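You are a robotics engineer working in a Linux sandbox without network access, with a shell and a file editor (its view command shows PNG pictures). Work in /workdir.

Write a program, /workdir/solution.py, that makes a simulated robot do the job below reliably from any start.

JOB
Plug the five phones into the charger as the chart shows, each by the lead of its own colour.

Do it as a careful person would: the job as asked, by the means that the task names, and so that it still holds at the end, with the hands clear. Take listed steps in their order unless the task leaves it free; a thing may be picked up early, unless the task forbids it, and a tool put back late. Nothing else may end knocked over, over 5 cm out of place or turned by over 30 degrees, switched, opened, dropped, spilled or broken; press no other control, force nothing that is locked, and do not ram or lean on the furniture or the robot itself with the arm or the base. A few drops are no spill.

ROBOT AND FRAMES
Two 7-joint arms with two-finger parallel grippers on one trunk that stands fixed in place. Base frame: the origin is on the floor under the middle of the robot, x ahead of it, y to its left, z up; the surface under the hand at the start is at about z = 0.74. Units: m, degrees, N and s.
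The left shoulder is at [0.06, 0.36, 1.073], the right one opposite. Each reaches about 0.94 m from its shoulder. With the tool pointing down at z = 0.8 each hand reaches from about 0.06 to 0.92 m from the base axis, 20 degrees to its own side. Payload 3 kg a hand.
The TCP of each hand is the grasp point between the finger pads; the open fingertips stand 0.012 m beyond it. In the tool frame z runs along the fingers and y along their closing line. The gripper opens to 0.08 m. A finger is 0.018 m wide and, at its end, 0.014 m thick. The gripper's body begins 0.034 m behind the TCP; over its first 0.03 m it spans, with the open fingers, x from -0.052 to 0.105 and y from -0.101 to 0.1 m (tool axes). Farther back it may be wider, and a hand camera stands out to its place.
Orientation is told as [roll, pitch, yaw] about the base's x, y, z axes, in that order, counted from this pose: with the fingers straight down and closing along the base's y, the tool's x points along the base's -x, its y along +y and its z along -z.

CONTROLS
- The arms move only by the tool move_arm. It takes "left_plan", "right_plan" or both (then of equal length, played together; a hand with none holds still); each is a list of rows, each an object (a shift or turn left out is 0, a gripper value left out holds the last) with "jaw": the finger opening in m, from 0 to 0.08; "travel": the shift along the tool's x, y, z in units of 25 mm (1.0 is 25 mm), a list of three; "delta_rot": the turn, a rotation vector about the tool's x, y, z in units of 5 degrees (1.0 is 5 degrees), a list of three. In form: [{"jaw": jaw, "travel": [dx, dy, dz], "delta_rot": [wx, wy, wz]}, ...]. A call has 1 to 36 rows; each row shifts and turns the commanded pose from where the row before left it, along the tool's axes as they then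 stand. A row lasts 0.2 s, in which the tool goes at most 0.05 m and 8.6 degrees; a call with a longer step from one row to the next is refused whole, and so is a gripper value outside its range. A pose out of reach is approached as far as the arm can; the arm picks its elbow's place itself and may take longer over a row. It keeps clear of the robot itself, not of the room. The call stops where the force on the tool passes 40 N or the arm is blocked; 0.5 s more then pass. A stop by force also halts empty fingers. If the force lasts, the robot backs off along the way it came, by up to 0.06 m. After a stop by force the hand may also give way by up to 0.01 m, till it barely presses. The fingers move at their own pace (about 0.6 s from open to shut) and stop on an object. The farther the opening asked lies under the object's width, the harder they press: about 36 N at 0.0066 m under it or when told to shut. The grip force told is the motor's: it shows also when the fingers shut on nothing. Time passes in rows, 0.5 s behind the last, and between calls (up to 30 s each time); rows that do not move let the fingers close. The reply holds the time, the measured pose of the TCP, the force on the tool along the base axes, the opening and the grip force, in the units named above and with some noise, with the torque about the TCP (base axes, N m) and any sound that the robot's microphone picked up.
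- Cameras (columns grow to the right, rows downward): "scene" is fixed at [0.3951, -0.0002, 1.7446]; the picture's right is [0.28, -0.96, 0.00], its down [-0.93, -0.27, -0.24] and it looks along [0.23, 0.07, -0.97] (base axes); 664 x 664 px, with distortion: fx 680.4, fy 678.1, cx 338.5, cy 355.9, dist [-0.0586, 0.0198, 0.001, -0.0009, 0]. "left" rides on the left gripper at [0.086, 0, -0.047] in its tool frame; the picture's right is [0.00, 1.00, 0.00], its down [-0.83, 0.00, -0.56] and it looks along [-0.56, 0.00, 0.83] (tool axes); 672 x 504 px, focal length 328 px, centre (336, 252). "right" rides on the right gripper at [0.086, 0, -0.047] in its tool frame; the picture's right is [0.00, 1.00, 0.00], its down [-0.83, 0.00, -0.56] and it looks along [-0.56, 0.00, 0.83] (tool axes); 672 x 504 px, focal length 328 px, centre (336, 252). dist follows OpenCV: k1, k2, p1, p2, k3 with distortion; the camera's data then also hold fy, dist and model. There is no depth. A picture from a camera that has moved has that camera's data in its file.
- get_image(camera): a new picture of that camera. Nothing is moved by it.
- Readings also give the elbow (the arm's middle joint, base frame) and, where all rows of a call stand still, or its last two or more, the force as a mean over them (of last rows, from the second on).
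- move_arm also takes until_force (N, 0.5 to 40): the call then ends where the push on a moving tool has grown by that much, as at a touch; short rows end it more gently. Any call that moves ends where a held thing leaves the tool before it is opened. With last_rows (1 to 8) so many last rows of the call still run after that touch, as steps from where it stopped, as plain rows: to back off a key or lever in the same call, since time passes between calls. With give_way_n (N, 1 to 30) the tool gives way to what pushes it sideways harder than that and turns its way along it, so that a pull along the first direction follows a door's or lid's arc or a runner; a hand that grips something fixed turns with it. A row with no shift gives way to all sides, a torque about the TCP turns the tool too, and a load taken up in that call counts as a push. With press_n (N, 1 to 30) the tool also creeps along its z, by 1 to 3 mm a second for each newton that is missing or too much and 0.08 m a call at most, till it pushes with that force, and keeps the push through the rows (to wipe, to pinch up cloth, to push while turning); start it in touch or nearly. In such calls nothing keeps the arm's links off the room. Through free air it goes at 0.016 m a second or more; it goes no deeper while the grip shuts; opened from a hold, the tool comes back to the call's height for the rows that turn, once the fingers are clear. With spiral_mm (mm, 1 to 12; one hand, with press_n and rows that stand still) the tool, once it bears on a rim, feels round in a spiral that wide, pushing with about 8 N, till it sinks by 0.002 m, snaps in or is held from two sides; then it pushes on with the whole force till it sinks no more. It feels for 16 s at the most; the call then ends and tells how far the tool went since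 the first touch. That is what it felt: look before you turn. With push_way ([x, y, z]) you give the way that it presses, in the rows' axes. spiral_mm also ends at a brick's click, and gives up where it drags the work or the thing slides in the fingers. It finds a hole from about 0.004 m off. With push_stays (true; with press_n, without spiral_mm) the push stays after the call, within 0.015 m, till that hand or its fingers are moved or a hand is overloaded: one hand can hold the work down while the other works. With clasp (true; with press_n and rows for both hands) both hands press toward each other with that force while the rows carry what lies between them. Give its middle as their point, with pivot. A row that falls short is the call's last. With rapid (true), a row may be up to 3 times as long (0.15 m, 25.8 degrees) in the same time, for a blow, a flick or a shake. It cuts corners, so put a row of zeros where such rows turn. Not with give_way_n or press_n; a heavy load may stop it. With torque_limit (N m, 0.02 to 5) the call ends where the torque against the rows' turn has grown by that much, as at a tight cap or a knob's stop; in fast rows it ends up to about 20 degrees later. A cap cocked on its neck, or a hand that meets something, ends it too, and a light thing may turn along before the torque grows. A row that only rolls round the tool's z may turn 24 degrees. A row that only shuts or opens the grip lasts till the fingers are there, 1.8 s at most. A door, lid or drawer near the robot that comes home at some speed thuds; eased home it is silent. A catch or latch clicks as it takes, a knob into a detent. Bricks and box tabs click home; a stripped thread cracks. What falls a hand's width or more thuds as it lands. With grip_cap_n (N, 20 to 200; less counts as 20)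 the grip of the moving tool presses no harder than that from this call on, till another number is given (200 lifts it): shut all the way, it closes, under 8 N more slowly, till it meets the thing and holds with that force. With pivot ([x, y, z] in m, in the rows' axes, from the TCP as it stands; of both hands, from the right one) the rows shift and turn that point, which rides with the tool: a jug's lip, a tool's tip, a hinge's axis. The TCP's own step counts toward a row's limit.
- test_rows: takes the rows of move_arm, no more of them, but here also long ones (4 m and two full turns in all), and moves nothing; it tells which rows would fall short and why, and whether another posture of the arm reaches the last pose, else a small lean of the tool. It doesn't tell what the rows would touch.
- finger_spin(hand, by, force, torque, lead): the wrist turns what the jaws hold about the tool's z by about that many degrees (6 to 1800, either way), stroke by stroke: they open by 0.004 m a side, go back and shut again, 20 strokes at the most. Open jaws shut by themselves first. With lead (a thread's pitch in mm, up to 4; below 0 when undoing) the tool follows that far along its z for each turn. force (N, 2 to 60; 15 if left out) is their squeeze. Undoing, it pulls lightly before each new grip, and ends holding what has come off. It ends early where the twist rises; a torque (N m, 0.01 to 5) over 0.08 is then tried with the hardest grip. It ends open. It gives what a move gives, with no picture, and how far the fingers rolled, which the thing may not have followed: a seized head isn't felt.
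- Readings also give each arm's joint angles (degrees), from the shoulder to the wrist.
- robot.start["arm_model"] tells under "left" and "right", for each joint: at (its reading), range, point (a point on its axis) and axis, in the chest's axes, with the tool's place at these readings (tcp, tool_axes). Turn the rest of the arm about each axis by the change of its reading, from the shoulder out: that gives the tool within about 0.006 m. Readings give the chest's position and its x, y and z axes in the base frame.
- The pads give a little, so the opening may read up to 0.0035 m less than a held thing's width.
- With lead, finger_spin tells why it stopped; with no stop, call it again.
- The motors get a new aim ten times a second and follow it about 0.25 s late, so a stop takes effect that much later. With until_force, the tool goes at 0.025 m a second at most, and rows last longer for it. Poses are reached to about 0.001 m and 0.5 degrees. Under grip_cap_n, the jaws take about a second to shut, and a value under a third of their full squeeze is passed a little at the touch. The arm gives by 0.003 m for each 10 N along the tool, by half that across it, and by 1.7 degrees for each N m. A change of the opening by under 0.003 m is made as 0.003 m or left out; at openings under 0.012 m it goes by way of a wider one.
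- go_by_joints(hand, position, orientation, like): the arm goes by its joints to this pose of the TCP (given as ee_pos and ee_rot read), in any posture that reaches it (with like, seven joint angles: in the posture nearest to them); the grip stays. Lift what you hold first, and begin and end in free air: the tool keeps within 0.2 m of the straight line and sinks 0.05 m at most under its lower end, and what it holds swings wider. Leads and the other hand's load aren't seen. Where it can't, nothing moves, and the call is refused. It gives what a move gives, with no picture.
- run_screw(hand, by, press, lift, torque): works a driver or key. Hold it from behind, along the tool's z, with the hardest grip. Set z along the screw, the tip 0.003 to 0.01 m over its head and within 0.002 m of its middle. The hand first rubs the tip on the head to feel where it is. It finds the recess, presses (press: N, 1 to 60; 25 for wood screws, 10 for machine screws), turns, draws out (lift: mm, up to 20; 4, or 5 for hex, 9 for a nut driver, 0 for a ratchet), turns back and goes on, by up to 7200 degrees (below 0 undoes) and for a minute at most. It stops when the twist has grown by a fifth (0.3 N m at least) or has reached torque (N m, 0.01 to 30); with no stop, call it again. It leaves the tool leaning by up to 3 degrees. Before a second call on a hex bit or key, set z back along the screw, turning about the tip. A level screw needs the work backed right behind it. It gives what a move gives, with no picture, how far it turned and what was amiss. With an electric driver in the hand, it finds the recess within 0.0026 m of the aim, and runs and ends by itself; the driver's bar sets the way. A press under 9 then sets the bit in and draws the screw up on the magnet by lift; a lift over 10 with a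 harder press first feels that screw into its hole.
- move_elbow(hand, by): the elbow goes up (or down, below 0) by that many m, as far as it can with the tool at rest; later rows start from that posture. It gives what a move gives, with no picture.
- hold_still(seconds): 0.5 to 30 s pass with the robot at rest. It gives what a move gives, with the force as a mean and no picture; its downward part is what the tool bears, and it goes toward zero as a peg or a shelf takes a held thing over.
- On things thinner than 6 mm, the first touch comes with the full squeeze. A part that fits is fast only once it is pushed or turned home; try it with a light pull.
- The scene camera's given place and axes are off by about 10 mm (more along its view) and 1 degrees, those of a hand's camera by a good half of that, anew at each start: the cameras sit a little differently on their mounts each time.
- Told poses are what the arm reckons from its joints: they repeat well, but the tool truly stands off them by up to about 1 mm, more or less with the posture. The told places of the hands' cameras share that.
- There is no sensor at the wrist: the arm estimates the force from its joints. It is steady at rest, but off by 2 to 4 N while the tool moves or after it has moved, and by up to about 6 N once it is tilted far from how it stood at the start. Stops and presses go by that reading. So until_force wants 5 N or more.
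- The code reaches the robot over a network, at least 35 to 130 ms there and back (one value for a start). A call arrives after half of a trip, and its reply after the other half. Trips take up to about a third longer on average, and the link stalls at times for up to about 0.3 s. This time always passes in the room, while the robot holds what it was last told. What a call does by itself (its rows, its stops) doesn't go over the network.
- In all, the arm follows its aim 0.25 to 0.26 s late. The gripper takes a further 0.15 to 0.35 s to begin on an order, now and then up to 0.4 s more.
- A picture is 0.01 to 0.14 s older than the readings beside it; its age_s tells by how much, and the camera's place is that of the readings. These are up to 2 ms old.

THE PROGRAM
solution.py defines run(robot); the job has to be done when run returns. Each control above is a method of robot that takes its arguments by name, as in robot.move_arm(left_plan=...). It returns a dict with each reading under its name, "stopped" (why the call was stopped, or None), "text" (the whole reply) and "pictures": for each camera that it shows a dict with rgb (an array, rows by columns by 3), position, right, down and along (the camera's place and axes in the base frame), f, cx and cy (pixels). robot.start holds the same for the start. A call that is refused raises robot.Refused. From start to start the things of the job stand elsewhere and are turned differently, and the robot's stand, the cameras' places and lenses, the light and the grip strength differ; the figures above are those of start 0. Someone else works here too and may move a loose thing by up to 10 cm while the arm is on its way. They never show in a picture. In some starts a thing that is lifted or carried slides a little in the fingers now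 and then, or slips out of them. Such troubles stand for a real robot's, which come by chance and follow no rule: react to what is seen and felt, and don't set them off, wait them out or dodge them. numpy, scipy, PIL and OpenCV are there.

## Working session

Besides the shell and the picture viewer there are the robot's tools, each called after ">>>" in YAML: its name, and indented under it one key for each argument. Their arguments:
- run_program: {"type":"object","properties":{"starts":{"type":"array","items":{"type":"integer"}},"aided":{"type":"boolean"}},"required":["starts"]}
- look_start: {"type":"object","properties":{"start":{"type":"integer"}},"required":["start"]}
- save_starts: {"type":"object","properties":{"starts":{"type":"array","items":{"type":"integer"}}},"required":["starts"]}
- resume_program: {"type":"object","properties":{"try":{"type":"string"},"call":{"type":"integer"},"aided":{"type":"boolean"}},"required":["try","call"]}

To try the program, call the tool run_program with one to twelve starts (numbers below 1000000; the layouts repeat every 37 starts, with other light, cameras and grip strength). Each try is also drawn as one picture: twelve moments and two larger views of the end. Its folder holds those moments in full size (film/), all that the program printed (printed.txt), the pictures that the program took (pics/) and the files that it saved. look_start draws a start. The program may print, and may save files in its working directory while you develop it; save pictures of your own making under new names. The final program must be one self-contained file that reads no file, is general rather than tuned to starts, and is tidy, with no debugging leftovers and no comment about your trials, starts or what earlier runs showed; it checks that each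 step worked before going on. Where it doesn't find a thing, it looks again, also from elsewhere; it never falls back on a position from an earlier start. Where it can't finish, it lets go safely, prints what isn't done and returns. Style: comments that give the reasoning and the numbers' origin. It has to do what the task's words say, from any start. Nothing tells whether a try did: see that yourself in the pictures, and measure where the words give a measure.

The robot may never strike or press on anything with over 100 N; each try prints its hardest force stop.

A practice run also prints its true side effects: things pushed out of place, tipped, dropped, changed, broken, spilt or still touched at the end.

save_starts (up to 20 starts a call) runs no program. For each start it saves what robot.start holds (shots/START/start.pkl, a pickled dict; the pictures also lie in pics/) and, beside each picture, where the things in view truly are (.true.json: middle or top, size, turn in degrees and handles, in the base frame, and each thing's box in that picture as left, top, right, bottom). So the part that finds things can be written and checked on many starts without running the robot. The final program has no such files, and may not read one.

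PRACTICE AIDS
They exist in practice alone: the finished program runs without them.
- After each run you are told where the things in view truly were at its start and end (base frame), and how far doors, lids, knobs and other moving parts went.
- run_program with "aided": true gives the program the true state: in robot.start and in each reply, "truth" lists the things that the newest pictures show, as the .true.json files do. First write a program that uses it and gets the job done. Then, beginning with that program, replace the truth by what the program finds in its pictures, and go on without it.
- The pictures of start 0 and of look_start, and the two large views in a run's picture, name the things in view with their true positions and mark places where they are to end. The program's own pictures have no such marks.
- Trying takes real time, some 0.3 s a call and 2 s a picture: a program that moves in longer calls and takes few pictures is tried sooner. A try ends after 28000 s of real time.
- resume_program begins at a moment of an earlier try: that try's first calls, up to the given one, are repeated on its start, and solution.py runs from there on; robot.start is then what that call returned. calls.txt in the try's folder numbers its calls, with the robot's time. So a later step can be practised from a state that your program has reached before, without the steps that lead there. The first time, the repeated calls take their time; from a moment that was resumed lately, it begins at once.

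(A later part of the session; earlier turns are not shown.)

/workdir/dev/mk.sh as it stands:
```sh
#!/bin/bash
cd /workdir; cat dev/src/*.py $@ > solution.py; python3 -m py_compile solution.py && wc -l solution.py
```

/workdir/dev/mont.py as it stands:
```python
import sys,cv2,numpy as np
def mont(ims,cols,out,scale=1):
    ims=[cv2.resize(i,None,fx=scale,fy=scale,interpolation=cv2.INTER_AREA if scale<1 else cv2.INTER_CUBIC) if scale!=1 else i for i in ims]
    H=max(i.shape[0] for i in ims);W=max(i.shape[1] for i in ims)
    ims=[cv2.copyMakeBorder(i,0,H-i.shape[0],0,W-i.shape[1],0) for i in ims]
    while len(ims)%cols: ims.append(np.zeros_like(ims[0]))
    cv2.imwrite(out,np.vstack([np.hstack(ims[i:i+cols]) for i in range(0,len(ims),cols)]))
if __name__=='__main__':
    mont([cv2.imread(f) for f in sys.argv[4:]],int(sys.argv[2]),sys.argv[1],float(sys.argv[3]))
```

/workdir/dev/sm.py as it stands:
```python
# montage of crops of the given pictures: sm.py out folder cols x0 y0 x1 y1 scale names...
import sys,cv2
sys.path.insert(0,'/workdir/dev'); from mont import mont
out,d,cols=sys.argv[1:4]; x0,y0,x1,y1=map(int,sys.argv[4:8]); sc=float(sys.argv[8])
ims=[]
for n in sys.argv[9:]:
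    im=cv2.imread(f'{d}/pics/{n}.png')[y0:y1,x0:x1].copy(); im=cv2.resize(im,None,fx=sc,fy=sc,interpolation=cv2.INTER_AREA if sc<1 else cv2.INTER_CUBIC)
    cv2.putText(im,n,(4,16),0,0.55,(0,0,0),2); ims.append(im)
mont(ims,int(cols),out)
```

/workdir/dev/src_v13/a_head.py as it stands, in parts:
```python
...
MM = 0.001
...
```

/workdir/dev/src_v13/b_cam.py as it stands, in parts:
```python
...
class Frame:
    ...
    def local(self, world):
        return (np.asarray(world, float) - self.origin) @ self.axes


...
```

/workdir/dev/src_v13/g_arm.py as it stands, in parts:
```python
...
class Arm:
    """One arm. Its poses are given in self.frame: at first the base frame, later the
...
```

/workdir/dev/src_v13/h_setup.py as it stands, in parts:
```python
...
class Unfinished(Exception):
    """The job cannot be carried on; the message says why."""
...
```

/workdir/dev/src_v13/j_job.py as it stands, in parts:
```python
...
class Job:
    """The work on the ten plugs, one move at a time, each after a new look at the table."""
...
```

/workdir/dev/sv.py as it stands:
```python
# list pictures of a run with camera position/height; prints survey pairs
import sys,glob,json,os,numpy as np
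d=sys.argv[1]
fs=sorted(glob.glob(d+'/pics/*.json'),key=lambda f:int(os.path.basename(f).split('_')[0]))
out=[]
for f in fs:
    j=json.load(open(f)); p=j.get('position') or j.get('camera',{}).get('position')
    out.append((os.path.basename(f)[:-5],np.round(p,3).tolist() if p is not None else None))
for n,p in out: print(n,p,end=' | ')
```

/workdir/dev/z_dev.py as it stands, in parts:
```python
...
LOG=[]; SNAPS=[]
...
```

>>> run_program:
  starts: [275,276,277,278,279,280,281,282,283,284,285,286]

```text
start 275: the program ran to its end; ended at 1085 s after 548 calls; force stops 0; side effects: none; picture: runs/080_start275/film.png
truly, at the start (base frame, m): red charging lead middle [0.425, 0.194, 0.742]; red small plug middle [0.561, 0.185, 0.744], turned -107.0 degrees; red large plug middle [0.542, 0.124, 0.744], turned -107.0 degrees; yellow charging lead middle [0.39, 0.023, 0.742]; yellow small plug middle [0.522, -0.006, 0.744], turned -117.0 degrees; yellow large plug middle [0.494, -0.064, 0.744], turned -115.0 degrees; green charging lead middle [0.535, 0.005, 0.742]; green small plug middle [0.668, -0.025, 0.744], turned -116.0 degrees; green large plug middle [0.638, -0.082, 0.744], turned -117.0 degrees; blue charging lead middle [0.497, -0.155, 0.742]; blue small plug middle [0.624, -0.205, 0.744], turned -98.0 degrees; blue large plug middle [0.632, -0.141, 0.744], turned -98.0 degrees; white charging lead middle [0.461, -0.231, 0.742]; white small plug middle [0.573, -0.309, 0.744], turned -111.0 degrees; white large plug middle [0.596, -0.249, 0.744], turned -111.0 degrees; boxed battery middle [0.599, 0.41, 0.748], turned -90.0 degrees
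truly, at the end (base frame, m): red charging lead middle [0.56, 0.082, 0.757]; red small plug middle [0.676, 0.207, 0.774], turned -90.0 degrees; red large plug middle [0.676, -0.045, 0.774], turned -90.0 degrees; yellow charging lead middle [0.557, 0.009, 0.757]; yellow small plug middle [0.676, 0.123, 0.774], turned -90.0 degrees; yellow large plug middle [0.677, -0.106, 0.774], turned -90.0 degrees; green charging lead middle [0.548, -0.015, 0.755]; green small plug middle [0.676, 0.039, 0.774], turned -90.0 degrees; green large plug middle [0.677, -0.076, 0.774], turned -90.0 degrees; blue charging lead middle [0.547, -0.213, 0.755]; blue small plug middle [0.676, -0.251, 0.774], turned -90.0 degrees; blue large plug middle [0.677, -0.166, 0.774], turned -90.0 degrees; white charging lead middle [0.553, -0.236, 0.758]; white small plug middle [0.676, -0.335, 0.774], turned -90.0 degrees; white large plug middle [0.677, -0.136, 0.774], turned -90.0 degrees; boxed battery middle [0.599, 0.41, 0.748], turned -90.0 degrees
truly, parts that move: brown box right front ear turns from 90 (shut) to 0 (open) degrees: -0 at the start, -0 to -0 on the way, -0 at the end
The large red plug did not go in, and has to be taken anew.
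The large red plug did not go in, and has to be taken anew.
The large red plug did not go in, and has to be taken anew.
All five phones are plugged in as the chart shows.

start 276: the program ran to its end; ended at 860 s after 453 calls; force stops 0; side effects: none; picture: runs/080_start276/film.png
truly, at the start (base frame, m): red charging lead middle [0.524, 0.229, 0.743]; red small plug middle [0.645, 0.175, 0.744], turned -126.0 degrees; red large plug middle [0.611, 0.122, 0.744], turned -128.0 degrees; yellow charging lead middle [0.632, 0.181, 0.742]; yellow small plug middle [0.763, 0.164, 0.744], turned -114.0 degrees; yellow large plug middle [0.746, 0.102, 0.744], turned -113.0 degrees; green charging lead middle [0.62, -0.013, 0.742]; green small plug middle [0.736, 0.058, 0.744], turned -72.0 degrees; green large plug middle [0.756, -0.003, 0.744], turned -72.0 degrees; blue charging lead middle [0.538, -0.192, 0.743]; blue small plug middle [0.661, -0.201, 0.744], turned -75.0 degrees; blue large plug middle [0.671, -0.135, 0.744], turned -78.0 degrees; white charging lead middle [0.523, -0.277, 0.743]; white small plug middle [0.661, -0.337, 0.744], turned -105.0 degrees; white large plug middle [0.64, -0.271, 0.744], turned -108.0 degrees; phone body middle [0.577, -0.618, 0.748], turned -90.0 degrees
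truly, at the end (base frame, m): red charging lead middle [0.671, 0.065, 0.758]; red small plug middle [0.776, 0.207, 0.774], turned -90.0 degrees; red large plug middle [0.776, -0.046, 0.774], turned -90.0 degrees; yellow charging lead middle [0.664, 0.036, 0.76]; yellow small plug middle [0.776, 0.123, 0.774], turned -90.0 degrees; yellow large plug middle [0.776, -0.106, 0.774], turned -91.0 degrees; green charging lead middle [0.649, -0.03, 0.754]; green small plug middle [0.776, 0.039, 0.774], turned -90.0 degrees; green large plug middle [0.777, -0.076, 0.774], turned -90.0 degrees; blue charging lead middle [0.648, -0.221, 0.755]; blue small plug middle [0.776, -0.251, 0.774], turned -90.0 degrees; blue large plug middle [0.777, -0.166, 0.774], turned -90.0 degrees; white charging lead middle [0.653, -0.232, 0.757]; white small plug middle [0.776, -0.335, 0.774], turned -90.0 degrees; white large plug middle [0.777, -0.136, 0.774], turned -90.0 degrees; phone body middle [0.577, -0.618, 0.748], turned -90.0 degrees
truly, parts that move: brown box right front ear turns from 90 (shut) to 0 (open) degrees: -0 at the start, -0 to -0 on the way, -0 at the end
All five phones are plugged in as the chart shows.

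start 277: the program ran to its end; ended at 1277 s after 660 calls; force stops 0; side effects: none; picture: runs/080_start277/film.png
truly, at the start (base frame, m): red charging lead middle [0.604, 0.229, 0.742]; red small plug middle [0.721, 0.298, 0.744], turned -73.0 degrees; red large plug middle [0.74, 0.237, 0.744], turned -73.0 degrees; yellow charging lead middle [0.527, 0.061, 0.743]; yellow small plug middle [0.62, 0.159, 0.744], turned -57.0 degrees; yellow large plug middle [0.654, 0.106, 0.745], turned -57.0 degrees; green charging lead middle [0.602, 0.122, 0.744]; green small plug middle [0.731, 0.084, 0.744], turned -126.0 degrees; green large plug middle [0.692, 0.033, 0.744], turned -126.0 degrees; blue charging lead middle [0.612, 0.029, 0.743]; blue small plug middle [0.701, -0.072, 0.744], turned -125.0 degrees; blue large plug middle [0.738, -0.02, 0.744], turned -125.0 degrees; white charging lead middle [0.567, -0.259, 0.742]; white small plug middle [0.702, -0.276, 0.744], turned -84.0 degrees; white large plug middle [0.695, -0.213, 0.744], turned -84.0 degrees; phone body middle [0.577, -0.518, 0.748], turned -90.0 degrees
truly, at the end (base frame, m): red charging lead middle [0.66, 0.181, 0.759]; red small plug middle [0.776, 0.307, 0.774], turned -90.0 degrees; red large plug middle [0.776, 0.054, 0.775], turned -91.0 degrees; yellow charging lead middle [0.664, 0.094, 0.757]; yellow small plug middle [0.776, 0.223, 0.774], turned -90.0 degrees; yellow large plug middle [0.776, -0.006, 0.775], turned -89.0 degrees; green charging lead middle [0.649, 0.081, 0.754]; green small plug middle [0.776, 0.139, 0.774], turned -90.0 degrees; green large plug middle [0.776, 0.024, 0.774], turned -90.0 degrees; blue charging lead middle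 [0.664, -0.06, 0.756]; blue small plug middle [0.776, -0.151, 0.774], turned -90.0 degrees; blue large plug middle [0.776, -0.066, 0.774], turned -90.0 degrees; white charging lead middle [0.653, -0.137, 0.755]; white small plug middle [0.776, -0.235, 0.774], turned -90.0 degrees; white large plug middle [0.777, -0.036, 0.774], turned -90.0 degrees; phone body middle [0.577, -0.518, 0.748], turned -90.0 degrees
truly, parts that move: brown box right front ear turns from 90 (shut) to 0 (open) degrees: -0 at the start, -0 to -0 on the way, -0 at the end
The small green plug has come out again.
The large yellow plug did not go in, and has to be taken anew.
All five phones are plugged in as the chart shows.

start 278: the program ran to its end; ended at 923 s after 506 calls; force stops 1, the hardest at 40 N; side effects: none; picture: runs/080_start278/film.png
truly, at the start (base frame, m): red charging lead middle [0.46, 0.327, 0.742]; red small plug middle [0.588, 0.286, 0.744], turned -121.0 degrees; red large plug middle [0.555, 0.231, 0.744], turned -121.0 degrees; yellow charging lead middle [0.489, 0.216, 0.742]; yellow small plug middle [0.626, 0.19, 0.744], turned -123.0 degrees; yellow large plug middle [0.591, 0.136, 0.744], turned -123.0 degrees; green charging lead middle [0.518, 0.014, 0.742]; green small plug middle [0.64, 0.07, 0.744], turned -79.0 degrees; green large plug middle [0.653, 0.008, 0.744], turned -79.0 degrees; blue charging lead middle [0.491, -0.143, 0.743]; blue small plug middle [0.615, -0.088, 0.744], turned -53.0 degrees; blue large plug middle [0.576, -0.038, 0.744], turned -54.0 degrees; white charging lead middle [0.421, -0.191, 0.743]; white small plug middle [0.548, -0.241, 0.744], turned -98.0 degrees; white large plug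 middle [0.555, -0.18, 0.745], turned -97.0 degrees; boxed battery middle [0.599, 0.51, 0.748], turned -90.0 degrees
truly, at the end (base frame, m): red charging lead middle [0.561, 0.181, 0.758]; red small plug middle [0.676, 0.307, 0.774], turned -90.0 degrees; red large plug middle [0.676, 0.054, 0.774], turned -90.0 degrees; yellow charging lead middle [0.559, 0.097, 0.758]; yellow small plug middle [0.676, 0.223, 0.774], turned -90.0 degrees; yellow large plug middle [0.676, -0.006, 0.775], turned -90.0 degrees; green charging lead middle [0.548, 0.08, 0.754]; green small plug middle [0.676, 0.139, 0.774], turned -90.0 degrees; green large plug middle [0.677, 0.024, 0.774], turned -90.0 degrees; blue charging lead middle [0.547, -0.102, 0.76]; blue small plug middle [0.676, -0.151, 0.774], turned -90.0 degrees; blue large plug middle [0.677, -0.066, 0.774], turned -90.0 degrees; white charging lead middle [0.553, -0.134, 0.755]; white small plug middle [0.676, -0.235, 0.774], turned -90.0 degrees; white large plug middle [0.677, -0.036, 0.774], turned -90.0 degrees; phone body middle [0.477, -0.518, 0.748], turned -90.0 degrees
The small blue plug has come out again.
The large blue plug has slipped in the fingers, or out of them.
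The fingers did not get hold of the large blue plug.
All five phones are plugged in as the chart shows.

start 279: the program ran to its end; ended at 800 s after 425 calls; force stops 0; side effects: none; picture: runs/080_start279/film.png
truly, at the start (base frame, m): red charging lead middle [0.446, 0.198, 0.743]; red small plug middle [0.55, 0.28, 0.744], turned -56.0 degrees; red large plug middle [0.571, 0.245, 0.745], turned -60.0 degrees; yellow charging lead middle [0.494, 0.155, 0.743]; yellow small plug middle [0.625, 0.175, 0.744], turned -99.0 degrees; yellow large plug middle [0.625, 0.114, 0.745], turned -89.0 degrees; green charging lead middle [0.547, 0.082, 0.743]; green small plug middle [0.679, 0.069, 0.744], turned -105.0 degrees; green large plug middle [0.662, 0.008, 0.744], turned -107.0 degrees; blue charging lead middle [0.52, -0.177, 0.743]; blue small plug middle [0.644, -0.13, 0.744], turned -62.0 degrees; blue large plug middle [0.614, -0.075, 0.744], turned -59.0 degrees; white charging lead middle [0.585, -0.183, 0.743]; white small plug middle [0.712, -0.226, 0.744], turned -95.0 degrees; white large plug middle [0.72, -0.163, 0.744], turned -97.0 degrees; phone body middle [0.527, -0.518, 0.748], turned -90.0 degrees
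truly, at the end (base frame, m): red charging lead middle [0.61, 0.181, 0.758]; red small plug middle [0.726, 0.307, 0.774], turned -90.0 degrees; red large plug middle [0.726, 0.054, 0.774], turned -90.0 degrees; yellow charging lead middle [0.606, 0.111, 0.758]; yellow small plug middle [0.726, 0.223, 0.774], turned -90.0 degrees; yellow large plug middle [0.725, -0.005, 0.775], turned -92.0 degrees; green charging lead middle [0.597, 0.082, 0.756]; green small plug middle [0.726, 0.139, 0.774], turned -90.0 degrees; green large plug middle [0.726, 0.024, 0.775], turned -90.0 degrees; blue charging lead middle [0.6, -0.094, 0.756]; blue small plug middle [0.726, -0.151, 0.774], turned -90.0 degrees; blue large plug middle [0.726, -0.066, 0.774], turned -90.0 degrees; white charging lead middle [0.609, -0.147, 0.757]; white small plug middle [0.726, -0.235, 0.774], turned -90.0 degrees; white large plug middle [0.726, -0.036, 0.774], turned -90.0 degrees; phone body middle [0.527, -0.518, 0.748], turned -90.0 degrees
All five phones are plugged in as the chart shows.

start 280: the program ran to its end; ended at 711 s after 375 calls; force stops 0; side effects: none; picture: runs/080_start280/film.png
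truly, at the start (base frame, m): red charging lead middle [0.526, 0.312, 0.742]; red small plug middle [0.659, 0.34, 0.744], turned -92.0 degrees; red large plug middle [0.657, 0.276, 0.744], turned -92.0 degrees; yellow charging lead middle [0.562, 0.191, 0.742]; yellow small plug middle [0.695, 0.216, 0.744], turned -93.0 degrees; yellow large plug middle [0.692, 0.152, 0.744], turned -93.0 degrees; green charging lead middle [0.53, 0.086, 0.742]; green small plug middle [0.653, 0.031, 0.744], turned -128.0 degrees; green large plug middle [0.614, -0.02, 0.744], turned -128.0 degrees; blue charging lead middle [0.583, -0.131, 0.742]; blue small plug middle [0.722, -0.131, 0.744], turned -68.0 degrees; blue large plug middle [0.698, -0.072, 0.744], turned -68.0 degrees; white charging lead middle [0.466, -0.192, 0.742]; white small plug middle [0.585, -0.258, 0.744], turned -105.0 degrees; white large plug middle [0.602, -0.196, 0.744], turned -105.0 degrees; phone screen middle [0.619, -0.518, 0.751], turned -90.0 degrees
truly, at the end (base frame, m): red charging lead middle [0.611, 0.181, 0.757]; red small plug middle [0.726, 0.307, 0.774], turned -90.0 degrees; red large plug middle [0.727, 0.054, 0.774], turned -90.0 degrees; yellow charging lead middle [0.607, 0.109, 0.758]; yellow small plug middle [0.726, 0.223, 0.774], turned -90.0 degrees; yellow large plug middle [0.727, -0.006, 0.774], turned -90.0 degrees; green charging lead middle [0.598, 0.085, 0.756]; green small plug middle [0.726, 0.139, 0.774], turned -90.0 degrees; green large plug middle [0.726, 0.024, 0.775], turned -90.0 degrees; blue charging lead middle [0.598, -0.095, 0.755]; blue small plug middle [0.726, -0.151, 0.774], turned -90.0 degrees; blue large plug middle [0.726, -0.066, 0.774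], turned -90.0 degrees; white charging lead middle [0.603, -0.137, 0.757]; white small plug middle [0.726, -0.235, 0.774], turned -90.0 degrees; white large plug middle [0.727, -0.036, 0.774], turned -90.0 degrees; phone body middle [0.527, -0.518, 0.748], turned -90.0 degrees
All five phones are plugged in as the chart shows.

start 281: the program ran to its end; ended at 804 s after 428 calls; force stops 0; side effects: none; picture: runs/080_start281/film.png
truly, at the start (base frame, m): red charging lead middle [0.638, 0.146, 0.742]; red small plug middle [0.772, 0.166, 0.744], turned -95.0 degrees; red large plug middle [0.766, 0.102, 0.744], turned -95.0 degrees; yellow charging lead middle [0.55, -0.019, 0.742]; yellow small plug middle [0.674, 0.036, 0.744], turned -80.0 degrees; yellow large plug middle [0.686, -0.027, 0.744], turned -80.0 degrees; green charging lead middle [0.624, -0.082, 0.745]; green small plug middle [0.755, -0.111, 0.744], turned -118.0 degrees; green large plug middle [0.725, -0.168, 0.744], turned -118.0 degrees; blue charging lead middle [0.53, -0.183, 0.742]; blue small plug middle [0.665, -0.173, 0.744], turned -72.0 degrees; blue large plug middle [0.645, -0.112, 0.744], turned -72.0 degrees; white charging lead middle [0.546, -0.329, 0.742]; white small plug middle [0.662, -0.399, 0.744], turned -107.0 degrees; white large plug middle [0.681, -0.337, 0.744], turned -107.0 degrees
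truly, at the end (base frame, m): red charging lead middle [0.66, 0.031, 0.757]; red small plug middle [0.776, 0.157, 0.774], turned -90.0 degrees; red large plug middle [0.776, -0.095, 0.774], turned -90.0 degrees; yellow charging lead middle [0.657, -0.044, 0.758]; yellow small plug middle [0.776, 0.073, 0.774], turned -90.0 degrees; yellow large plug middle [0.777, -0.156, 0.774], turned -90.0 degrees; green charging lead middle [0.65, -0.057, 0.754]; green small plug middle [0.776, -0.011, 0.774], turned -90.0 degrees; green large plug middle [0.777, -0.125, 0.774], turned -90.0 degrees; blue charging lead middle [0.647, -0.263, 0.754]; blue small plug middle [0.776, -0.301, 0.774], turned -90.0 degrees; blue large plug middle [0.776, -0.216, 0.774], turned -90.0 degrees; white charging lead middle [0.653, -0.286, 0.758]; white small plug middle [0.776, -0.385, 0.774], turned -90.0 degrees; white large plug middle [0.776, -0.186, 0.774], turned -90.0 degrees; boxed battery middle [0.699, 0.36, 0.748], turned -90.0 degrees
truly, parts that move: brown box right front ear turns from 90 (shut) to 0 (open) degrees: -0 at the start, -0 to -0 on the way, -0 at the end
All five phones are plugged in as the chart shows.

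start 282: the program ran to its end; ended at 861 s after 464 calls; force stops 0; side effects: none; picture: runs/080_start282/film.png
truly, at the start (base frame, m): red charging lead middle [0.44, 0.186, 0.742]; red small plug middle [0.573, 0.161, 0.744], turned -114.0 degrees; red large plug middle [0.547, 0.102, 0.744], turned -114.0 degrees; yellow charging lead middle [0.402, -0.032, 0.742]; yellow small plug middle [0.529, 0.017, 0.744], turned -83.0 degrees; yellow large plug middle [0.537, -0.047, 0.744], turned -83.0 degrees; green charging lead middle [0.53, -0.121, 0.743]; green small plug middle [0.619, -0.019, 0.744], turned -55.0 degrees; green large plug middle [0.657, -0.071, 0.744], turned -55.0 degrees; blue charging lead middle [0.5, -0.174, 0.743]; blue small plug middle [0.635, -0.181, 0.744], turned -79.0 degrees; blue large plug middle [0.623, -0.118, 0.745], turned -79.0 degrees; white charging lead middle [0.491, -0.422, 0.742]; white small plug middle [0.625, -0.403, 0.744], turned -68.0 degrees; white large plug middle [0.602, -0.344, 0.744], turned -68.0 degrees; boxed battery middle [0.599, 0.36, 0.748], turned -90.0 degrees
truly, at the end (base frame, m): red charging lead middle [0.56, 0.031, 0.758]; red small plug middle [0.676, 0.157, 0.774], turned -90.0 degrees; red large plug middle [0.676, -0.095, 0.774], turned -90.0 degrees; yellow charging lead middle [0.557, -0.044, 0.757]; yellow small plug middle [0.676, 0.073, 0.774], turned -90.0 degrees; yellow large plug middle [0.676, -0.156, 0.774], turned -90.0 degrees; green charging lead middle [0.548, -0.059, 0.755]; green small plug middle [0.676, -0.011, 0.774], turned -90.0 degrees; green large plug middle [0.676, -0.126, 0.774], turned -90.0 degrees; blue charging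 lead middle [0.547, -0.256, 0.754]; blue small plug middle [0.676, -0.301, 0.774], turned -90.0 degrees; blue large plug middle [0.676, -0.216, 0.774], turned -90.0 degrees; white charging lead middle [0.553, -0.287, 0.757]; white small plug middle [0.676, -0.385, 0.774], turned -90.0 degrees; white large plug middle [0.676, -0.186, 0.774], turned -90.0 degrees; brown box right front ear middle [0.463, 0.482, 0.741], turned to -0.0 degrees (shut 90.0, open 0.0)
truly, parts that move: brown box right front ear turns from 90 (shut) to 0 (open) degrees: -0 at the start, -0 to -0 on the way, -0 at the end
All five phones are plugged in as the chart shows.

start 283: the program ran to its end; ended at 991 s after 524 calls; force stops 0; side effects: none; picture: runs/080_start283/film.png
truly, at the start (base frame, m): red charging lead middle [0.602, 0.197, 0.742]; red small plug middle [0.73, 0.243, 0.744], turned -84.0 degrees; red large plug middle [0.737, 0.179, 0.744], turned -84.0 degrees; yellow charging lead middle [0.516, 0.083, 0.742]; yellow small plug middle [0.645, 0.042, 0.744], turned -121.0 degrees; yellow large plug middle [0.612, -0.013, 0.744], turned -121.0 degrees; green charging lead middle [0.588, -0.013, 0.745]; green small plug middle [0.707, 0.047, 0.744], turned -77.0 degrees; green large plug middle [0.721, -0.016, 0.744], turned -77.0 degrees; blue charging lead middle [0.563, -0.11, 0.744]; blue small plug middle [0.672, -0.185, 0.744], turned -113.0 degrees; blue large plug middle [0.697, -0.127, 0.744], turned -113.0 degrees; white charging lead middle [0.462, -0.214, 0.739]; white small plug middle [0.597, -0.202, 0.744], turned -71.0 degrees; white large plug middle [0.577, -0.141, 0.744], turned -71.0 degrees
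truly, at the end (base frame, m): red charging lead middle [0.66, 0.131, 0.757]; red small plug middle [0.776, 0.257, 0.774], turned -90.0 degrees; red large plug middle [0.776, 0.004, 0.774], turned -90.0 degrees; yellow charging lead middle [0.657, 0.058, 0.758]; yellow small plug middle [0.776, 0.173, 0.774], turned -90.0 degrees; yellow large plug middle [0.777, -0.056, 0.774], turned -90.0 degrees; green charging lead middle [0.651, 0.045, 0.756]; green small plug middle [0.776, 0.089, 0.774], turned -90.0 degrees; green large plug middle [0.776, -0.026, 0.775], turned -90.0 degrees; blue charging lead middle [0.649, -0.171, 0.756]; blue small plug middle [0.776, -0.2, 0.774], turned -90.0 degrees; blue large plug middle [0.777, -0.115, 0.774], turned -90.0 degrees; white charging lead middle [0.653, -0.186, 0.758]; white small plug middle [0.776, -0.285, 0.774], turned -90.0 degrees; white large plug middle [0.776, -0.085, 0.774], turned -90.0 degrees; phone body middle [0.577, -0.568, 0.748], turned -90.0 degrees
truly, parts that move: brown box right front ear turns from 90 (shut) to 0 (open) degrees: -0 at the start, -0 to -0 on the way, -0 at the end
All five phones are plugged in as the chart shows.

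start 284: the program ran to its end; ended at 1007 s after 544 calls; force stops 0; side effects: none; picture: runs/080_start284/film.png
truly, at the start (base frame, m): red charging lead middle [0.533, 0.186, 0.742]; red small plug middle [0.649, 0.256, 0.744], turned -72.0 degrees; red large plug middle [0.668, 0.195, 0.744], turned -72.0 degrees; yellow charging lead middle [0.538, 0.003, 0.742]; yellow small plug middle [0.649, 0.096, 0.744], turned -58.0 degrees; yellow large plug middle [0.661, 0.03, 0.744], turned -61.0 degrees; green charging lead middle [0.479, -0.099, 0.742]; green small plug middle [0.605, -0.071, 0.744], turned -91.0 degrees; green large plug middle [0.615, -0.129, 0.744], turned -91.0 degrees; blue charging lead middle [0.553, -0.141, 0.743]; blue small plug middle [0.681, -0.187, 0.744], turned -96.0 degrees; blue large plug middle [0.687, -0.123, 0.744], turned -96.0 degrees; white charging lead middle [0.527, -0.271, 0.742]; white small plug middle [0.637, -0.351, 0.744], turned -112.0 degrees; white large plug middle [0.661, -0.291, 0.744], turned -112.0 degrees; boxed battery middle [0.649, 0.41, 0.748], turned -90.0 degrees
truly, at the end (base frame, m): red charging lead middle [0.611, 0.08, 0.758]; red small plug middle [0.726, 0.207, 0.774], turned -90.0 degrees; red large plug middle [0.727, -0.046, 0.774], turned -90.0 degrees; yellow charging lead middle [0.61, 0.015, 0.755]; yellow small plug middle [0.726, 0.123, 0.774], turned -90.0 degrees; yellow large plug middle [0.727, -0.106, 0.774], turned -90.0 degrees; green charging lead middle [0.598, -0.016, 0.753]; green small plug middle [0.726, 0.039, 0.774], turned -90.0 degrees; green large plug middle [0.727, -0.076, 0.774], turned -90.0 degrees; blue charging lead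 middle [0.597, -0.213, 0.754]; blue small plug middle [0.726, -0.251, 0.774], turned -90.0 degrees; blue large plug middle [0.726, -0.166, 0.774], turned -90.0 degrees; white charging lead middle [0.603, -0.237, 0.758]; white small plug middle [0.726, -0.335, 0.774], turned -90.0 degrees; white large plug middle [0.727, -0.136, 0.774], turned -90.0 degrees; brown box right front ear middle [0.513, 0.532, 0.741], turned to -0.0 degrees (shut 90.0, open 0.0)
truly, parts that move: brown box right front ear turns from 90 (shut) to 0 (open) degrees: -0 at the start, -0 to -0 on the way, -0 at the end
The fingers did not get hold of the large green plug.
The large yellow plug has come out again.
All five phones are plugged in as the chart shows.

start 285: the program ran to its end; ended at 921 s after 478 calls; force stops 0; side effects: none; picture: runs/080_start285/film.png
truly, at the start (base frame, m): red charging lead middle [0.414, 0.189, 0.742]; red small plug middle [0.546, 0.221, 0.744], turned -90.0 degrees; red large plug middle [0.546, 0.157, 0.744], turned -90.0 degrees; yellow charging lead middle [0.408, 0.005, 0.743]; yellow small plug middle [0.515, 0.089, 0.744], turned -65.0 degrees; yellow large plug middle [0.538, 0.039, 0.745], turned -61.0 degrees; green charging lead middle [0.504, 0.071, 0.745]; green small plug middle [0.638, 0.065, 0.744], turned -111.0 degrees; green large plug middle [0.615, 0.005, 0.744], turned -112.0 degrees; blue charging lead middle [0.5, -0.035, 0.743]; blue small plug middle [0.585, -0.137, 0.744], turned -119.0 degrees; blue large plug middle [0.638, -0.073, 0.744], turned -120.0 degrees; white charging lead middle [0.52, -0.116, 0.743]; white small plug middle [0.638, -0.184, 0.744], turned -107.0 degrees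; white large plug middle [0.655, -0.122, 0.744], turned -109.0 degrees; boxed battery middle [0.599, 0.51, 0.748], turned -90.0 degrees
truly, at the end (base frame, m): red charging lead middle [0.561, 0.18, 0.758]; red small plug middle [0.676, 0.307, 0.774], turned -90.0 degrees; red large plug middle [0.677, 0.054, 0.774], turned -90.0 degrees; yellow charging lead middle [0.557, 0.11, 0.759]; yellow small plug middle [0.676, 0.223, 0.774], turned -90.0 degrees; yellow large plug middle [0.676, -0.006, 0.774], turned -90.0 degrees; green charging lead middle [0.553, 0.096, 0.755]; green small plug middle [0.676, 0.139, 0.774], turned -90.0 degrees; green large plug middle [0.677, 0.024, 0.774], turned -90.0 degrees; blue charging lead middle [0.547, -0.115, 0.755]; blue small plug middle [0.676, -0.151, 0.774], turned -90.0 degrees; blue large plug middle [0.677, -0.066, 0.774], turned -90.0 degrees; white charging lead middle [0.553, -0.136, 0.758]; white small plug middle [0.676, -0.235, 0.774], turned -90.0 degrees; white large plug middle [0.677, -0.036, 0.774], turned -90.0 degrees; phone body middle [0.477, -0.518, 0.748], turned -90.0 degrees
All five phones are plugged in as the chart shows.

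start 286: the program ran to its end; ended at 950 s after 508 calls; force stops 0; side effects: none; picture: runs/080_start286/film.png
truly, at the start (base frame, m): red charging lead middle [0.6, 0.31, 0.742]; red small plug middle [0.724, 0.257, 0.744], turned -127.0 degrees; red large plug middle [0.688, 0.205, 0.744], turned -126.0 degrees; yellow charging lead middle [0.54, 0.201, 0.742]; yellow small plug middle [0.667, 0.154, 0.744], turned -124.0 degrees; yellow large plug middle [0.632, 0.101, 0.744], turned -124.0 degrees; green charging lead middle [0.542, 0.041, 0.742]; green small plug middle [0.676, 0.029, 0.744], turned -109.0 degrees; green large plug middle [0.656, -0.032, 0.744], turned -109.0 degrees; blue charging lead middle [0.541, -0.075, 0.742]; blue small plug middle [0.648, -0.158, 0.744], turned -114.0 degrees; blue large plug middle [0.675, -0.1, 0.744], turned -114.0 degrees; white charging lead middle [0.577, -0.201, 0.742]; white small plug middle [0.705, -0.236, 0.744], turned -96.0 degrees; white large plug middle [0.712, -0.173, 0.744], turned -96.0 degrees; boxed battery middle [0.649, 0.46, 0.748], turned -90.0 degrees
truly, at the end (base frame, m): red charging lead middle [0.61, 0.13, 0.758]; red small plug middle [0.726, 0.257, 0.773], turned -90.0 degrees; red large plug middle [0.726, 0.004, 0.774], turned -90.0 degrees; yellow charging lead middle [0.607, 0.059, 0.756]; yellow small plug middle [0.726, 0.173, 0.774], turned -90.0 degrees; yellow large plug middle [0.727, -0.056, 0.774], turned -90.0 degrees; green charging lead middle [0.605, 0.009, 0.755]; green small plug middle [0.726, 0.089, 0.774], turned -90.0 degrees; green large plug middle [0.726, -0.026, 0.774], turned -90.0 degrees; blue charging lead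 middle [0.597, -0.163, 0.755]; blue small plug middle [0.726, -0.201, 0.774], turned -90.0 degrees; blue large plug middle [0.726, -0.116, 0.774], turned -90.0 degrees; white charging lead middle [0.603, -0.192, 0.758]; white small plug middle [0.726, -0.285, 0.774], turned -90.0 degrees; white large plug middle [0.726, -0.086, 0.774], turned -90.0 degrees; phone body middle [0.527, -0.568, 0.748], turned -90.0 degrees
truly, parts that move: brown box right front ear turns from 90 (shut) to 0 (open) degrees: -0 at the start, -0 to -0 on the way, -0 at the end
The small red plug did not go in, and has to be taken anew.
The large yellow plug has slipped in the fingers, or out of them.
All five phones are plugged in as the chart shows.
```

```bash
cd /workdir; for s in 275 279 286; do echo; echo $s; python3 dev/sv.py runs/080_start$s | tr '|' '\n' | awk '{gsub(/[\[\],]/,""); if ($4<0.84 && $1+0>50) printf "%s(%s) ", $1,$3}'; done; ls runs/080_start279/pics/*.png | tail -3; ls runs/080_start279/film
```

```text
275
256_right(-0.074) 281_right(-0.166) 327_right(-0.131) 359_right(-0.105) 389_right(-0.041) 393_right(-0.043) 429_right(-0.043) 433_right(-0.042) 482_right(-0.041) 
279
229_left(0.026) 296_right(-0.065) 325_right(-0.032) 357_left(-0.003) 385_left(0.059) 
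286
328_right(-0.117) 372_right(-0.084) 414_right(-0.026) 443_right(-0.058) 472_left(0.008) runs/080_start279/pics/394_right.png
runs/080_start279/pics/472_left.png
runs/080_start279/pics/474_right.png
00_0s.png
01_38s.png
02_64s.png
03_102s.png
04_131s.png
05_192s.png
06_246s.png
07_344s.png
08_431s.png
09_595s.png
10_698s.png
11_800s.png
```

```bash
cd /workdir && python3 dev/sm.py v/a.png runs/080_start275 4 200 200 480 480 1.5 359_right 389_right 393_right 429_right 433_right 482_right; python3 dev/sm.py v/b.png runs/080_start279 2 0 280 260 420 3 472_left; python3 dev/sm.py v/c.png runs/080_start279 2 370 280 630 420 3 474_right;  python3 dev/mont.py v/b.png 2 1 v/b.png v/c.png; python3 dev/sv.py runs/080_start275 | tr '|' '\n' | awk '{gsub(/[\[\],]/,""); if ($1+0>360) printf "%s(%s) ", $1,$4}'; sed -n '330,425p' runs/080_start279/calls.txt | tr '\n' ';'
```

```text
367_right(1.026) 369_left(1.025) 377_right(0.923) 389_right(0.82) 393_right(0.817) 409_right(1.026) 411_left(1.025) 419_right(0.922) 429_right(0.833) 433_right(0.829) 441_right(0.85) 446_right(0.84) 450_right(0.852) 462_right(1.027) 464_left(1.025) 472_right(0.924) 482_right(0.818) 494_right(1.026) 496_left(1.025) 505_right(0.923) 521_right(1.027) 523_left(1.026) 600_left(1.027) 602_right(1.026) 330 614.4 s move_arm;331 616.7 s move_arm;332 618.9 s move_arm;333 620.2 s move_arm;334 621.7 s move_arm;335 624.9 s move_arm;336 626.4 s move_arm;337 628.4 s move_arm;338 628.4 s get_image;339 630.1 s move_arm;340 635.8 s move_arm;341 637.5 s move_arm;342 639.3 s move_arm;343 640.2 s move_arm;344 642.4 s move_arm;345 642.4 s get_image;346 645.2 s move_arm;347 645.2 s get_image;348 648.1 s move_arm;349 650.5 s move_arm;350 653.5 s move_arm;351 655.0 s move_arm;352 657.1 s move_arm;353 658.9 s move_arm;354 660.6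 s move_arm;355 662.0 s move_arm;356 663.7 s move_arm;357 666.5 s move_arm;358 668.0 s move_arm;359 670.1 s move_arm;360 671.8 s move_arm;361 673.6 s move_arm;362 674.5 s move_arm;363 676.3 s move_arm;364 679.2 s move_arm;365 680.8 s move_arm;366 684.2 s move_arm;367 686.0 s move_arm;368 687.7 s move_arm;369 688.9 s move_arm;370 690.2 s move_arm;371 692.9 s move_arm;372 694.3 s move_arm;373 697.7 s move_arm;374 699.5 s move_arm;375 701.2 s move_arm;376 702.3 s move_arm;377 703.6 s move_arm;378 706.4 s move_arm;379 707.9 s move_arm;380 711.1 s move_arm;381 713.6 s move_arm;382 715.5 s move_arm;383 716.6 s move_arm;384 720.2 s move_arm;385 723.9 s move_arm;386 726.7 s move_arm;387 728.2 s move_arm;388 731.4 s move_arm;389 733.7 s move_arm;390 735.5 s move_arm;391 736.6 s move_arm;392 738.0 s move_arm;393 740.9 s move_arm;394 742.5 s move_arm;395 745.6 s move_arm;396 747.7 s move_arm;397 749.5 s move_arm;398 750.6 s move_arm;399 752.4 s move_arm;400 755.1 s move_arm;401 756.7 s move_arm;402 758.9 s move_arm;403 760.8 s move_arm;404 762.6 s move_arm;405 763.7 s move_arm;406 765.5 s move_arm;407 768.4 s move_arm;408 770.4 s move_arm;409 772.5 s move_arm;410 774.2 s move_arm;411 776.0 s move_arm;412 776.9 s move_arm;413 778.7 s move_arm;414 781.4 s move_arm;415 783.0 s move_arm;416 785.0 s move_arm;417 786.8 s move_arm;418 788.5 s move_arm;419 789.7 s move_arm;420 791.8 s move_arm;421 791.9 s get_image;422 794.6 s move_arm;423 794.7 s get_image;424 797.8 s move_arm;425 800.4 s move_arm;
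```

View /workdir/v/a.png

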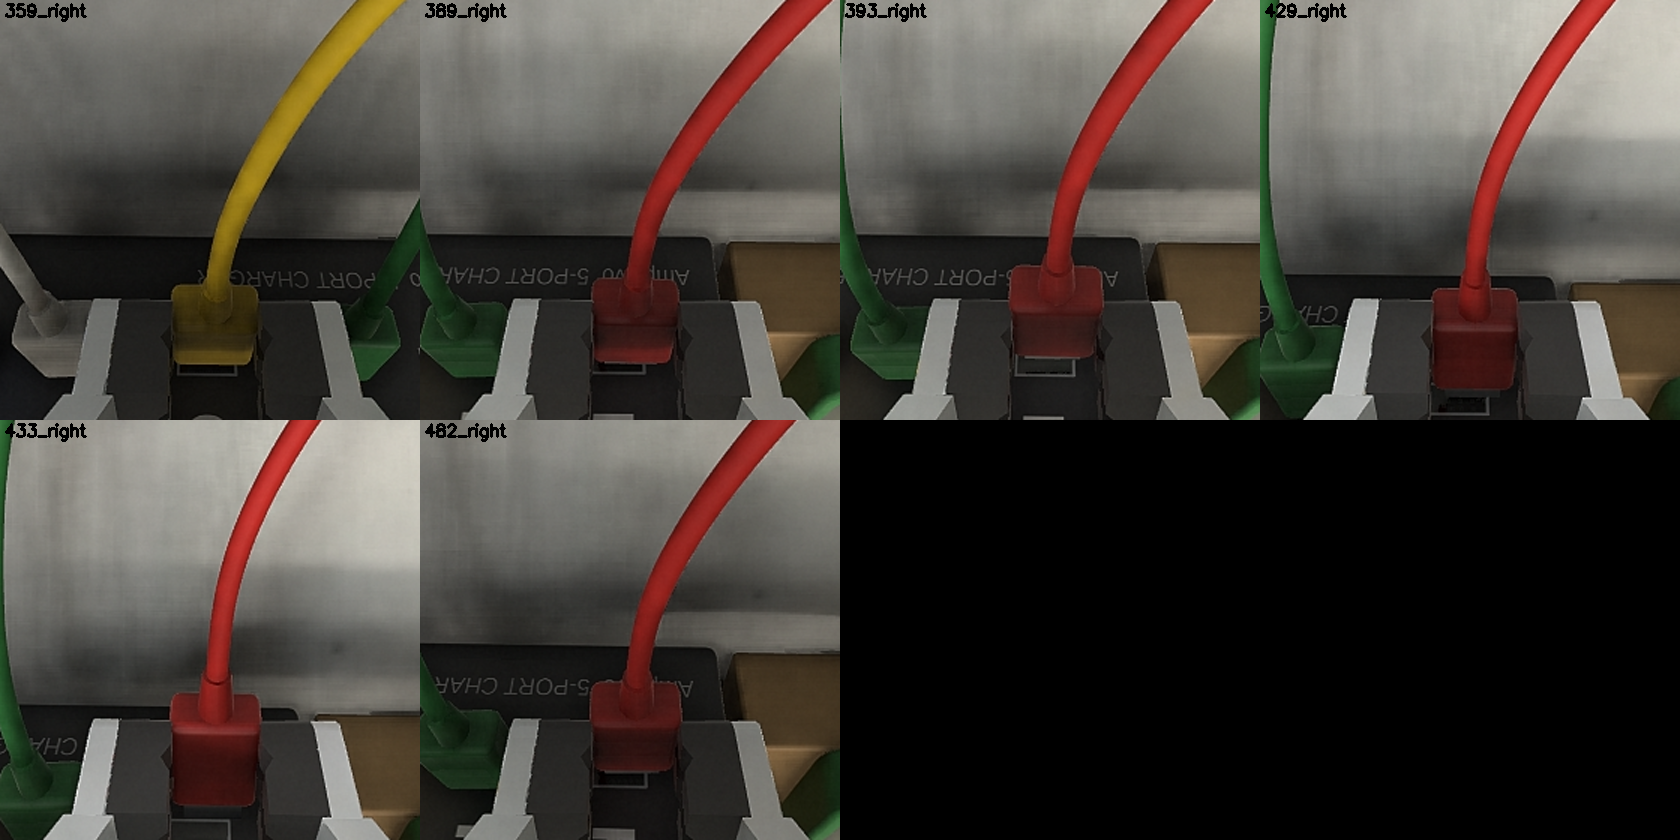

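View /workdir/v/b.png

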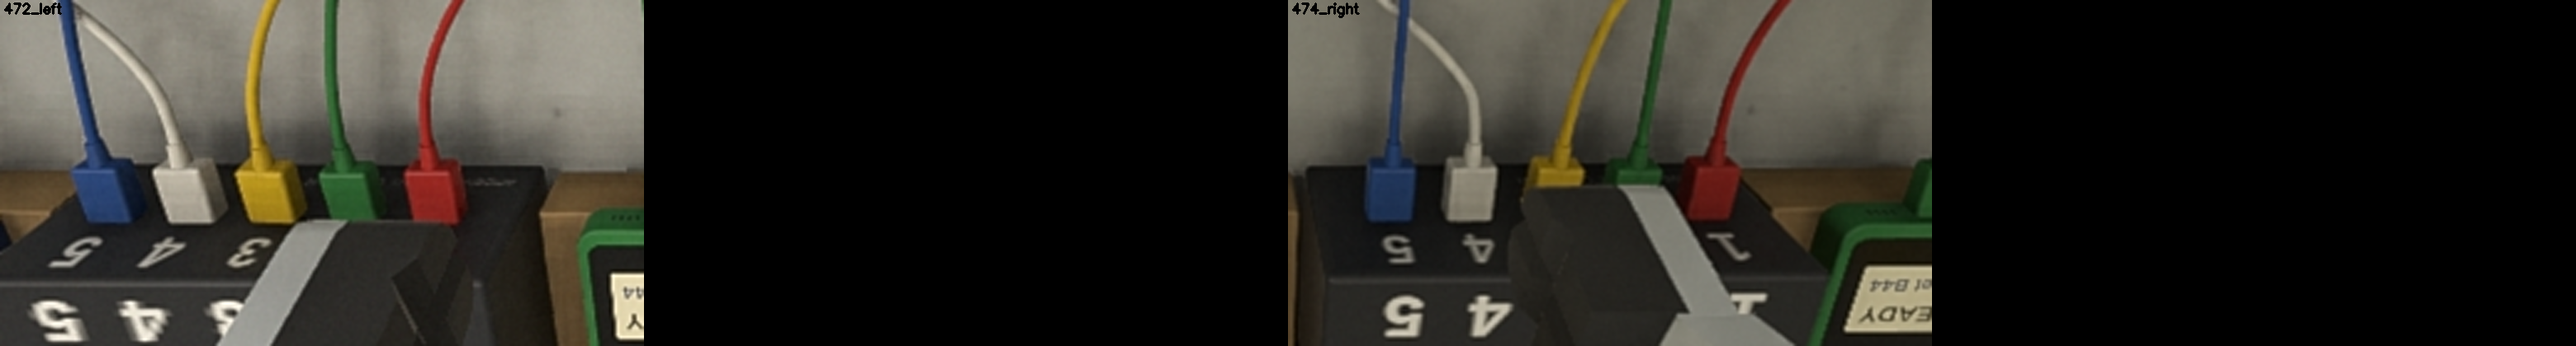

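```bash
cd /workdir && cat > dev/x42.py <<'E'

def T(arm,name):
    t=[t for t in arm.reply.get('truth',[]) if t['name']==name] or [t for t in LASTT if t['name']==name]
    if not t: return None
    t=t[0]; return 'tilt %s yaw %s ft %s at %s tcp %s'%(t.get('tilt',90)-90,t['yaw']+90,np.round(1e3*(np.array(t['foot_top_z'])-0.74),1).tolist(),(arm.frame.local(t['centre'])/MM).round(1).tolist(),(arm.tcp/MM).round(1).tolist())
LASTT=[]
def picture(self):
    r=self.robot.get_image(camera=self.hand); LASTT[:]=r.get('truth',[]); picture=r["pictures"][self.hand]
    turned = {key: picture[key] @ self.frame.axes for key in ("right", "down", "along")}
    return dict(picture, position=self.frame.local(picture["position"]), **turned, tcp=self.tcp, tool_axes=self.axes, gap=self.gap)
Arm.picture=picture
_seen=seen_hold
def seen_hold(arm,colour,flat):
    r=_seen(arm,colour,flat); t=[t for t in LASTT if t['name']==colour+' large plug']
    if t:
        t=t[0]; LOG.append('  truth tilt %s yaw %s at %s tcp %s'%(t.get('tilt',90)-90,t['yaw']+90,(arm.frame.local(t['centre'])/MM).round(1).tolist(),(arm.tcp/MM).round(1).tolist())); open('log.txt','a').write(LOG[-1]+'\n')
    return r
def stop_after(self):
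    print('stop before pressing'); raise Unfinished('stop')
Job.press_all=stop_after
E
dev/mk.sh dev/z_dev.py dev/x42.py
```

```text
1793 solution.py
```

>>> run_program:
  starts: [275,286]
  aided: true

```text
start 275: the program ran to its end; ended at 665 s after 355 calls; force stops 0; side effects: none; picture: runs/081_start275/film.png
truly, at the start (base frame, m): red charging lead middle [0.425, 0.194, 0.742]; red small plug middle [0.561, 0.185, 0.744], turned -107.0 degrees; red large plug middle [0.542, 0.124, 0.744], turned -107.0 degrees; yellow charging lead middle [0.39, 0.023, 0.742]; yellow small plug middle [0.522, -0.006, 0.744], turned -117.0 degrees; yellow large plug middle [0.494, -0.064, 0.744], turned -115.0 degrees; green charging lead middle [0.535, 0.005, 0.742]; green small plug middle [0.668, -0.025, 0.744], turned -116.0 degrees; green large plug middle [0.638, -0.082, 0.744], turned -117.0 degrees; blue charging lead middle [0.497, -0.155, 0.742]; blue small plug middle [0.624, -0.205, 0.744], turned -98.0 degrees; blue large plug middle [0.632, -0.141, 0.744], turned -98.0 degrees; white charging lead middle [0.461, -0.231, 0.742]; white small plug middle [0.573, -0.309, 0.744], turned -111.0 degrees; white large plug middle [0.596, -0.249, 0.744], turned -111.0 degrees; boxed battery middle [0.599, 0.41, 0.748], turned -90.0 degrees
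truly, at the end (base frame, m): red charging lead middle [0.56, 0.082, 0.758]; red small plug middle [0.676, 0.207, 0.774], turned -90.0 degrees; red large plug middle [0.676, -0.045, 0.774], turned -92.0 degrees; yellow charging lead middle [0.557, 0.009, 0.758]; yellow small plug middle [0.676, 0.123, 0.774], turned -90.0 degrees; yellow large plug middle [0.677, -0.106, 0.774], turned -90.0 degrees; green charging lead middle [0.548, -0.016, 0.755]; green small plug middle [0.676, 0.039, 0.774], turned -90.0 degrees; green large plug middle [0.676, -0.076, 0.774], turned -88.0 degrees; blue charging lead middle [0.547, -0.215, 0.756]; blue small plug middle [0.676, -0.251, 0.774], turned -90.0 degrees; blue large plug middle [0.676, -0.166, 0.774], turned -89.0 degrees; white charging lead middle [0.552, -0.238, 0.759]; white small plug middle [0.676, -0.335, 0.774], turned -90.0 degrees; white large plug middle [0.676, -0.137, 0.775], turned -85.0 degrees; boxed battery middle [0.599, 0.41, 0.748], turned -90.0 degrees
truly, parts that move: brown box right front ear turns from 90 (shut) to 0 (open) degrees: -0 at the start, -0 to -0 on the way, -0 at the end
stop before pressing
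Not done: stop. Plugs that are not in: .
MB 312 moves 14 {2: 2, 3: 3, 4: 2}

start 286: the program ran to its end; ended at 700 s after 375 calls; force stops 1, the hardest at 40 N; side effects: none; picture: runs/081_start286/film.png
truly, at the start (base frame, m): red charging lead middle [0.6, 0.31, 0.742]; red small plug middle [0.724, 0.257, 0.744], turned -127.0 degrees; red large plug middle [0.688, 0.205, 0.744], turned -126.0 degrees; yellow charging lead middle [0.54, 0.201, 0.742]; yellow small plug middle [0.667, 0.154, 0.744], turned -124.0 degrees; yellow large plug middle [0.632, 0.101, 0.744], turned -124.0 degrees; green charging lead middle [0.542, 0.041, 0.742]; green small plug middle [0.676, 0.029, 0.744], turned -109.0 degrees; green large plug middle [0.656, -0.032, 0.744], turned -109.0 degrees; blue charging lead middle [0.541, -0.075, 0.742]; blue small plug middle [0.648, -0.158, 0.744], turned -114.0 degrees; blue large plug middle [0.675, -0.1, 0.744], turned -114.0 degrees; white charging lead middle [0.577, -0.201, 0.742]; white small plug middle [0.705, -0.236, 0.744], turned -96.0 degrees; white large plug middle [0.712, -0.173, 0.744], turned -96.0 degrees; boxed battery middle [0.649, 0.46, 0.748], turned -90.0 degrees
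truly, at the end (base frame, m): red charging lead middle [0.61, 0.132, 0.758]; red small plug middle [0.726, 0.257, 0.774], turned -90.0 degrees; red large plug middle [0.726, 0.005, 0.774], turned -92.0 degrees; yellow charging lead middle [0.607, 0.059, 0.758]; yellow small plug middle [0.726, 0.173, 0.774], turned -90.0 degrees; yellow large plug middle [0.726, -0.056, 0.774], turned -90.0 degrees; green charging lead middle [0.598, 0.033, 0.754]; green small plug middle [0.726, 0.089, 0.774], turned -90.0 degrees; green large plug middle [0.725, -0.027, 0.774], turned -85.0 degrees; blue charging lead middle [0.596, -0.16, 0.757]; blue small plug middle [0.726, -0.201, 0.774], turned -90.0 degrees; blue large plug middle [0.726, -0.117, 0.774], turned -86.0 degrees; white charging lead middle [0.603, -0.197, 0.757]; white small plug middle [0.726, -0.285, 0.774], turned -90.0 degrees; white large plug middle [0.725, -0.088, 0.775], turned -81.0 degrees; phone body middle [0.527, -0.568, 0.748], turned -90.0 degrees
truly, parts that move: brown box right front ear turns from 90 (shut) to 0 (open) degrees: -0 at the start, -0 to -0 on the way, -0 at the end
The fingers did not get hold of the large yellow plug.
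The large red plug did not go in, and has to be taken anew.
stop before pressing
Not done: stop. Plugs that are not in: .
MB 312 moves 15 {0: 3, 2: 2, 3: 2, 5: 2}
```

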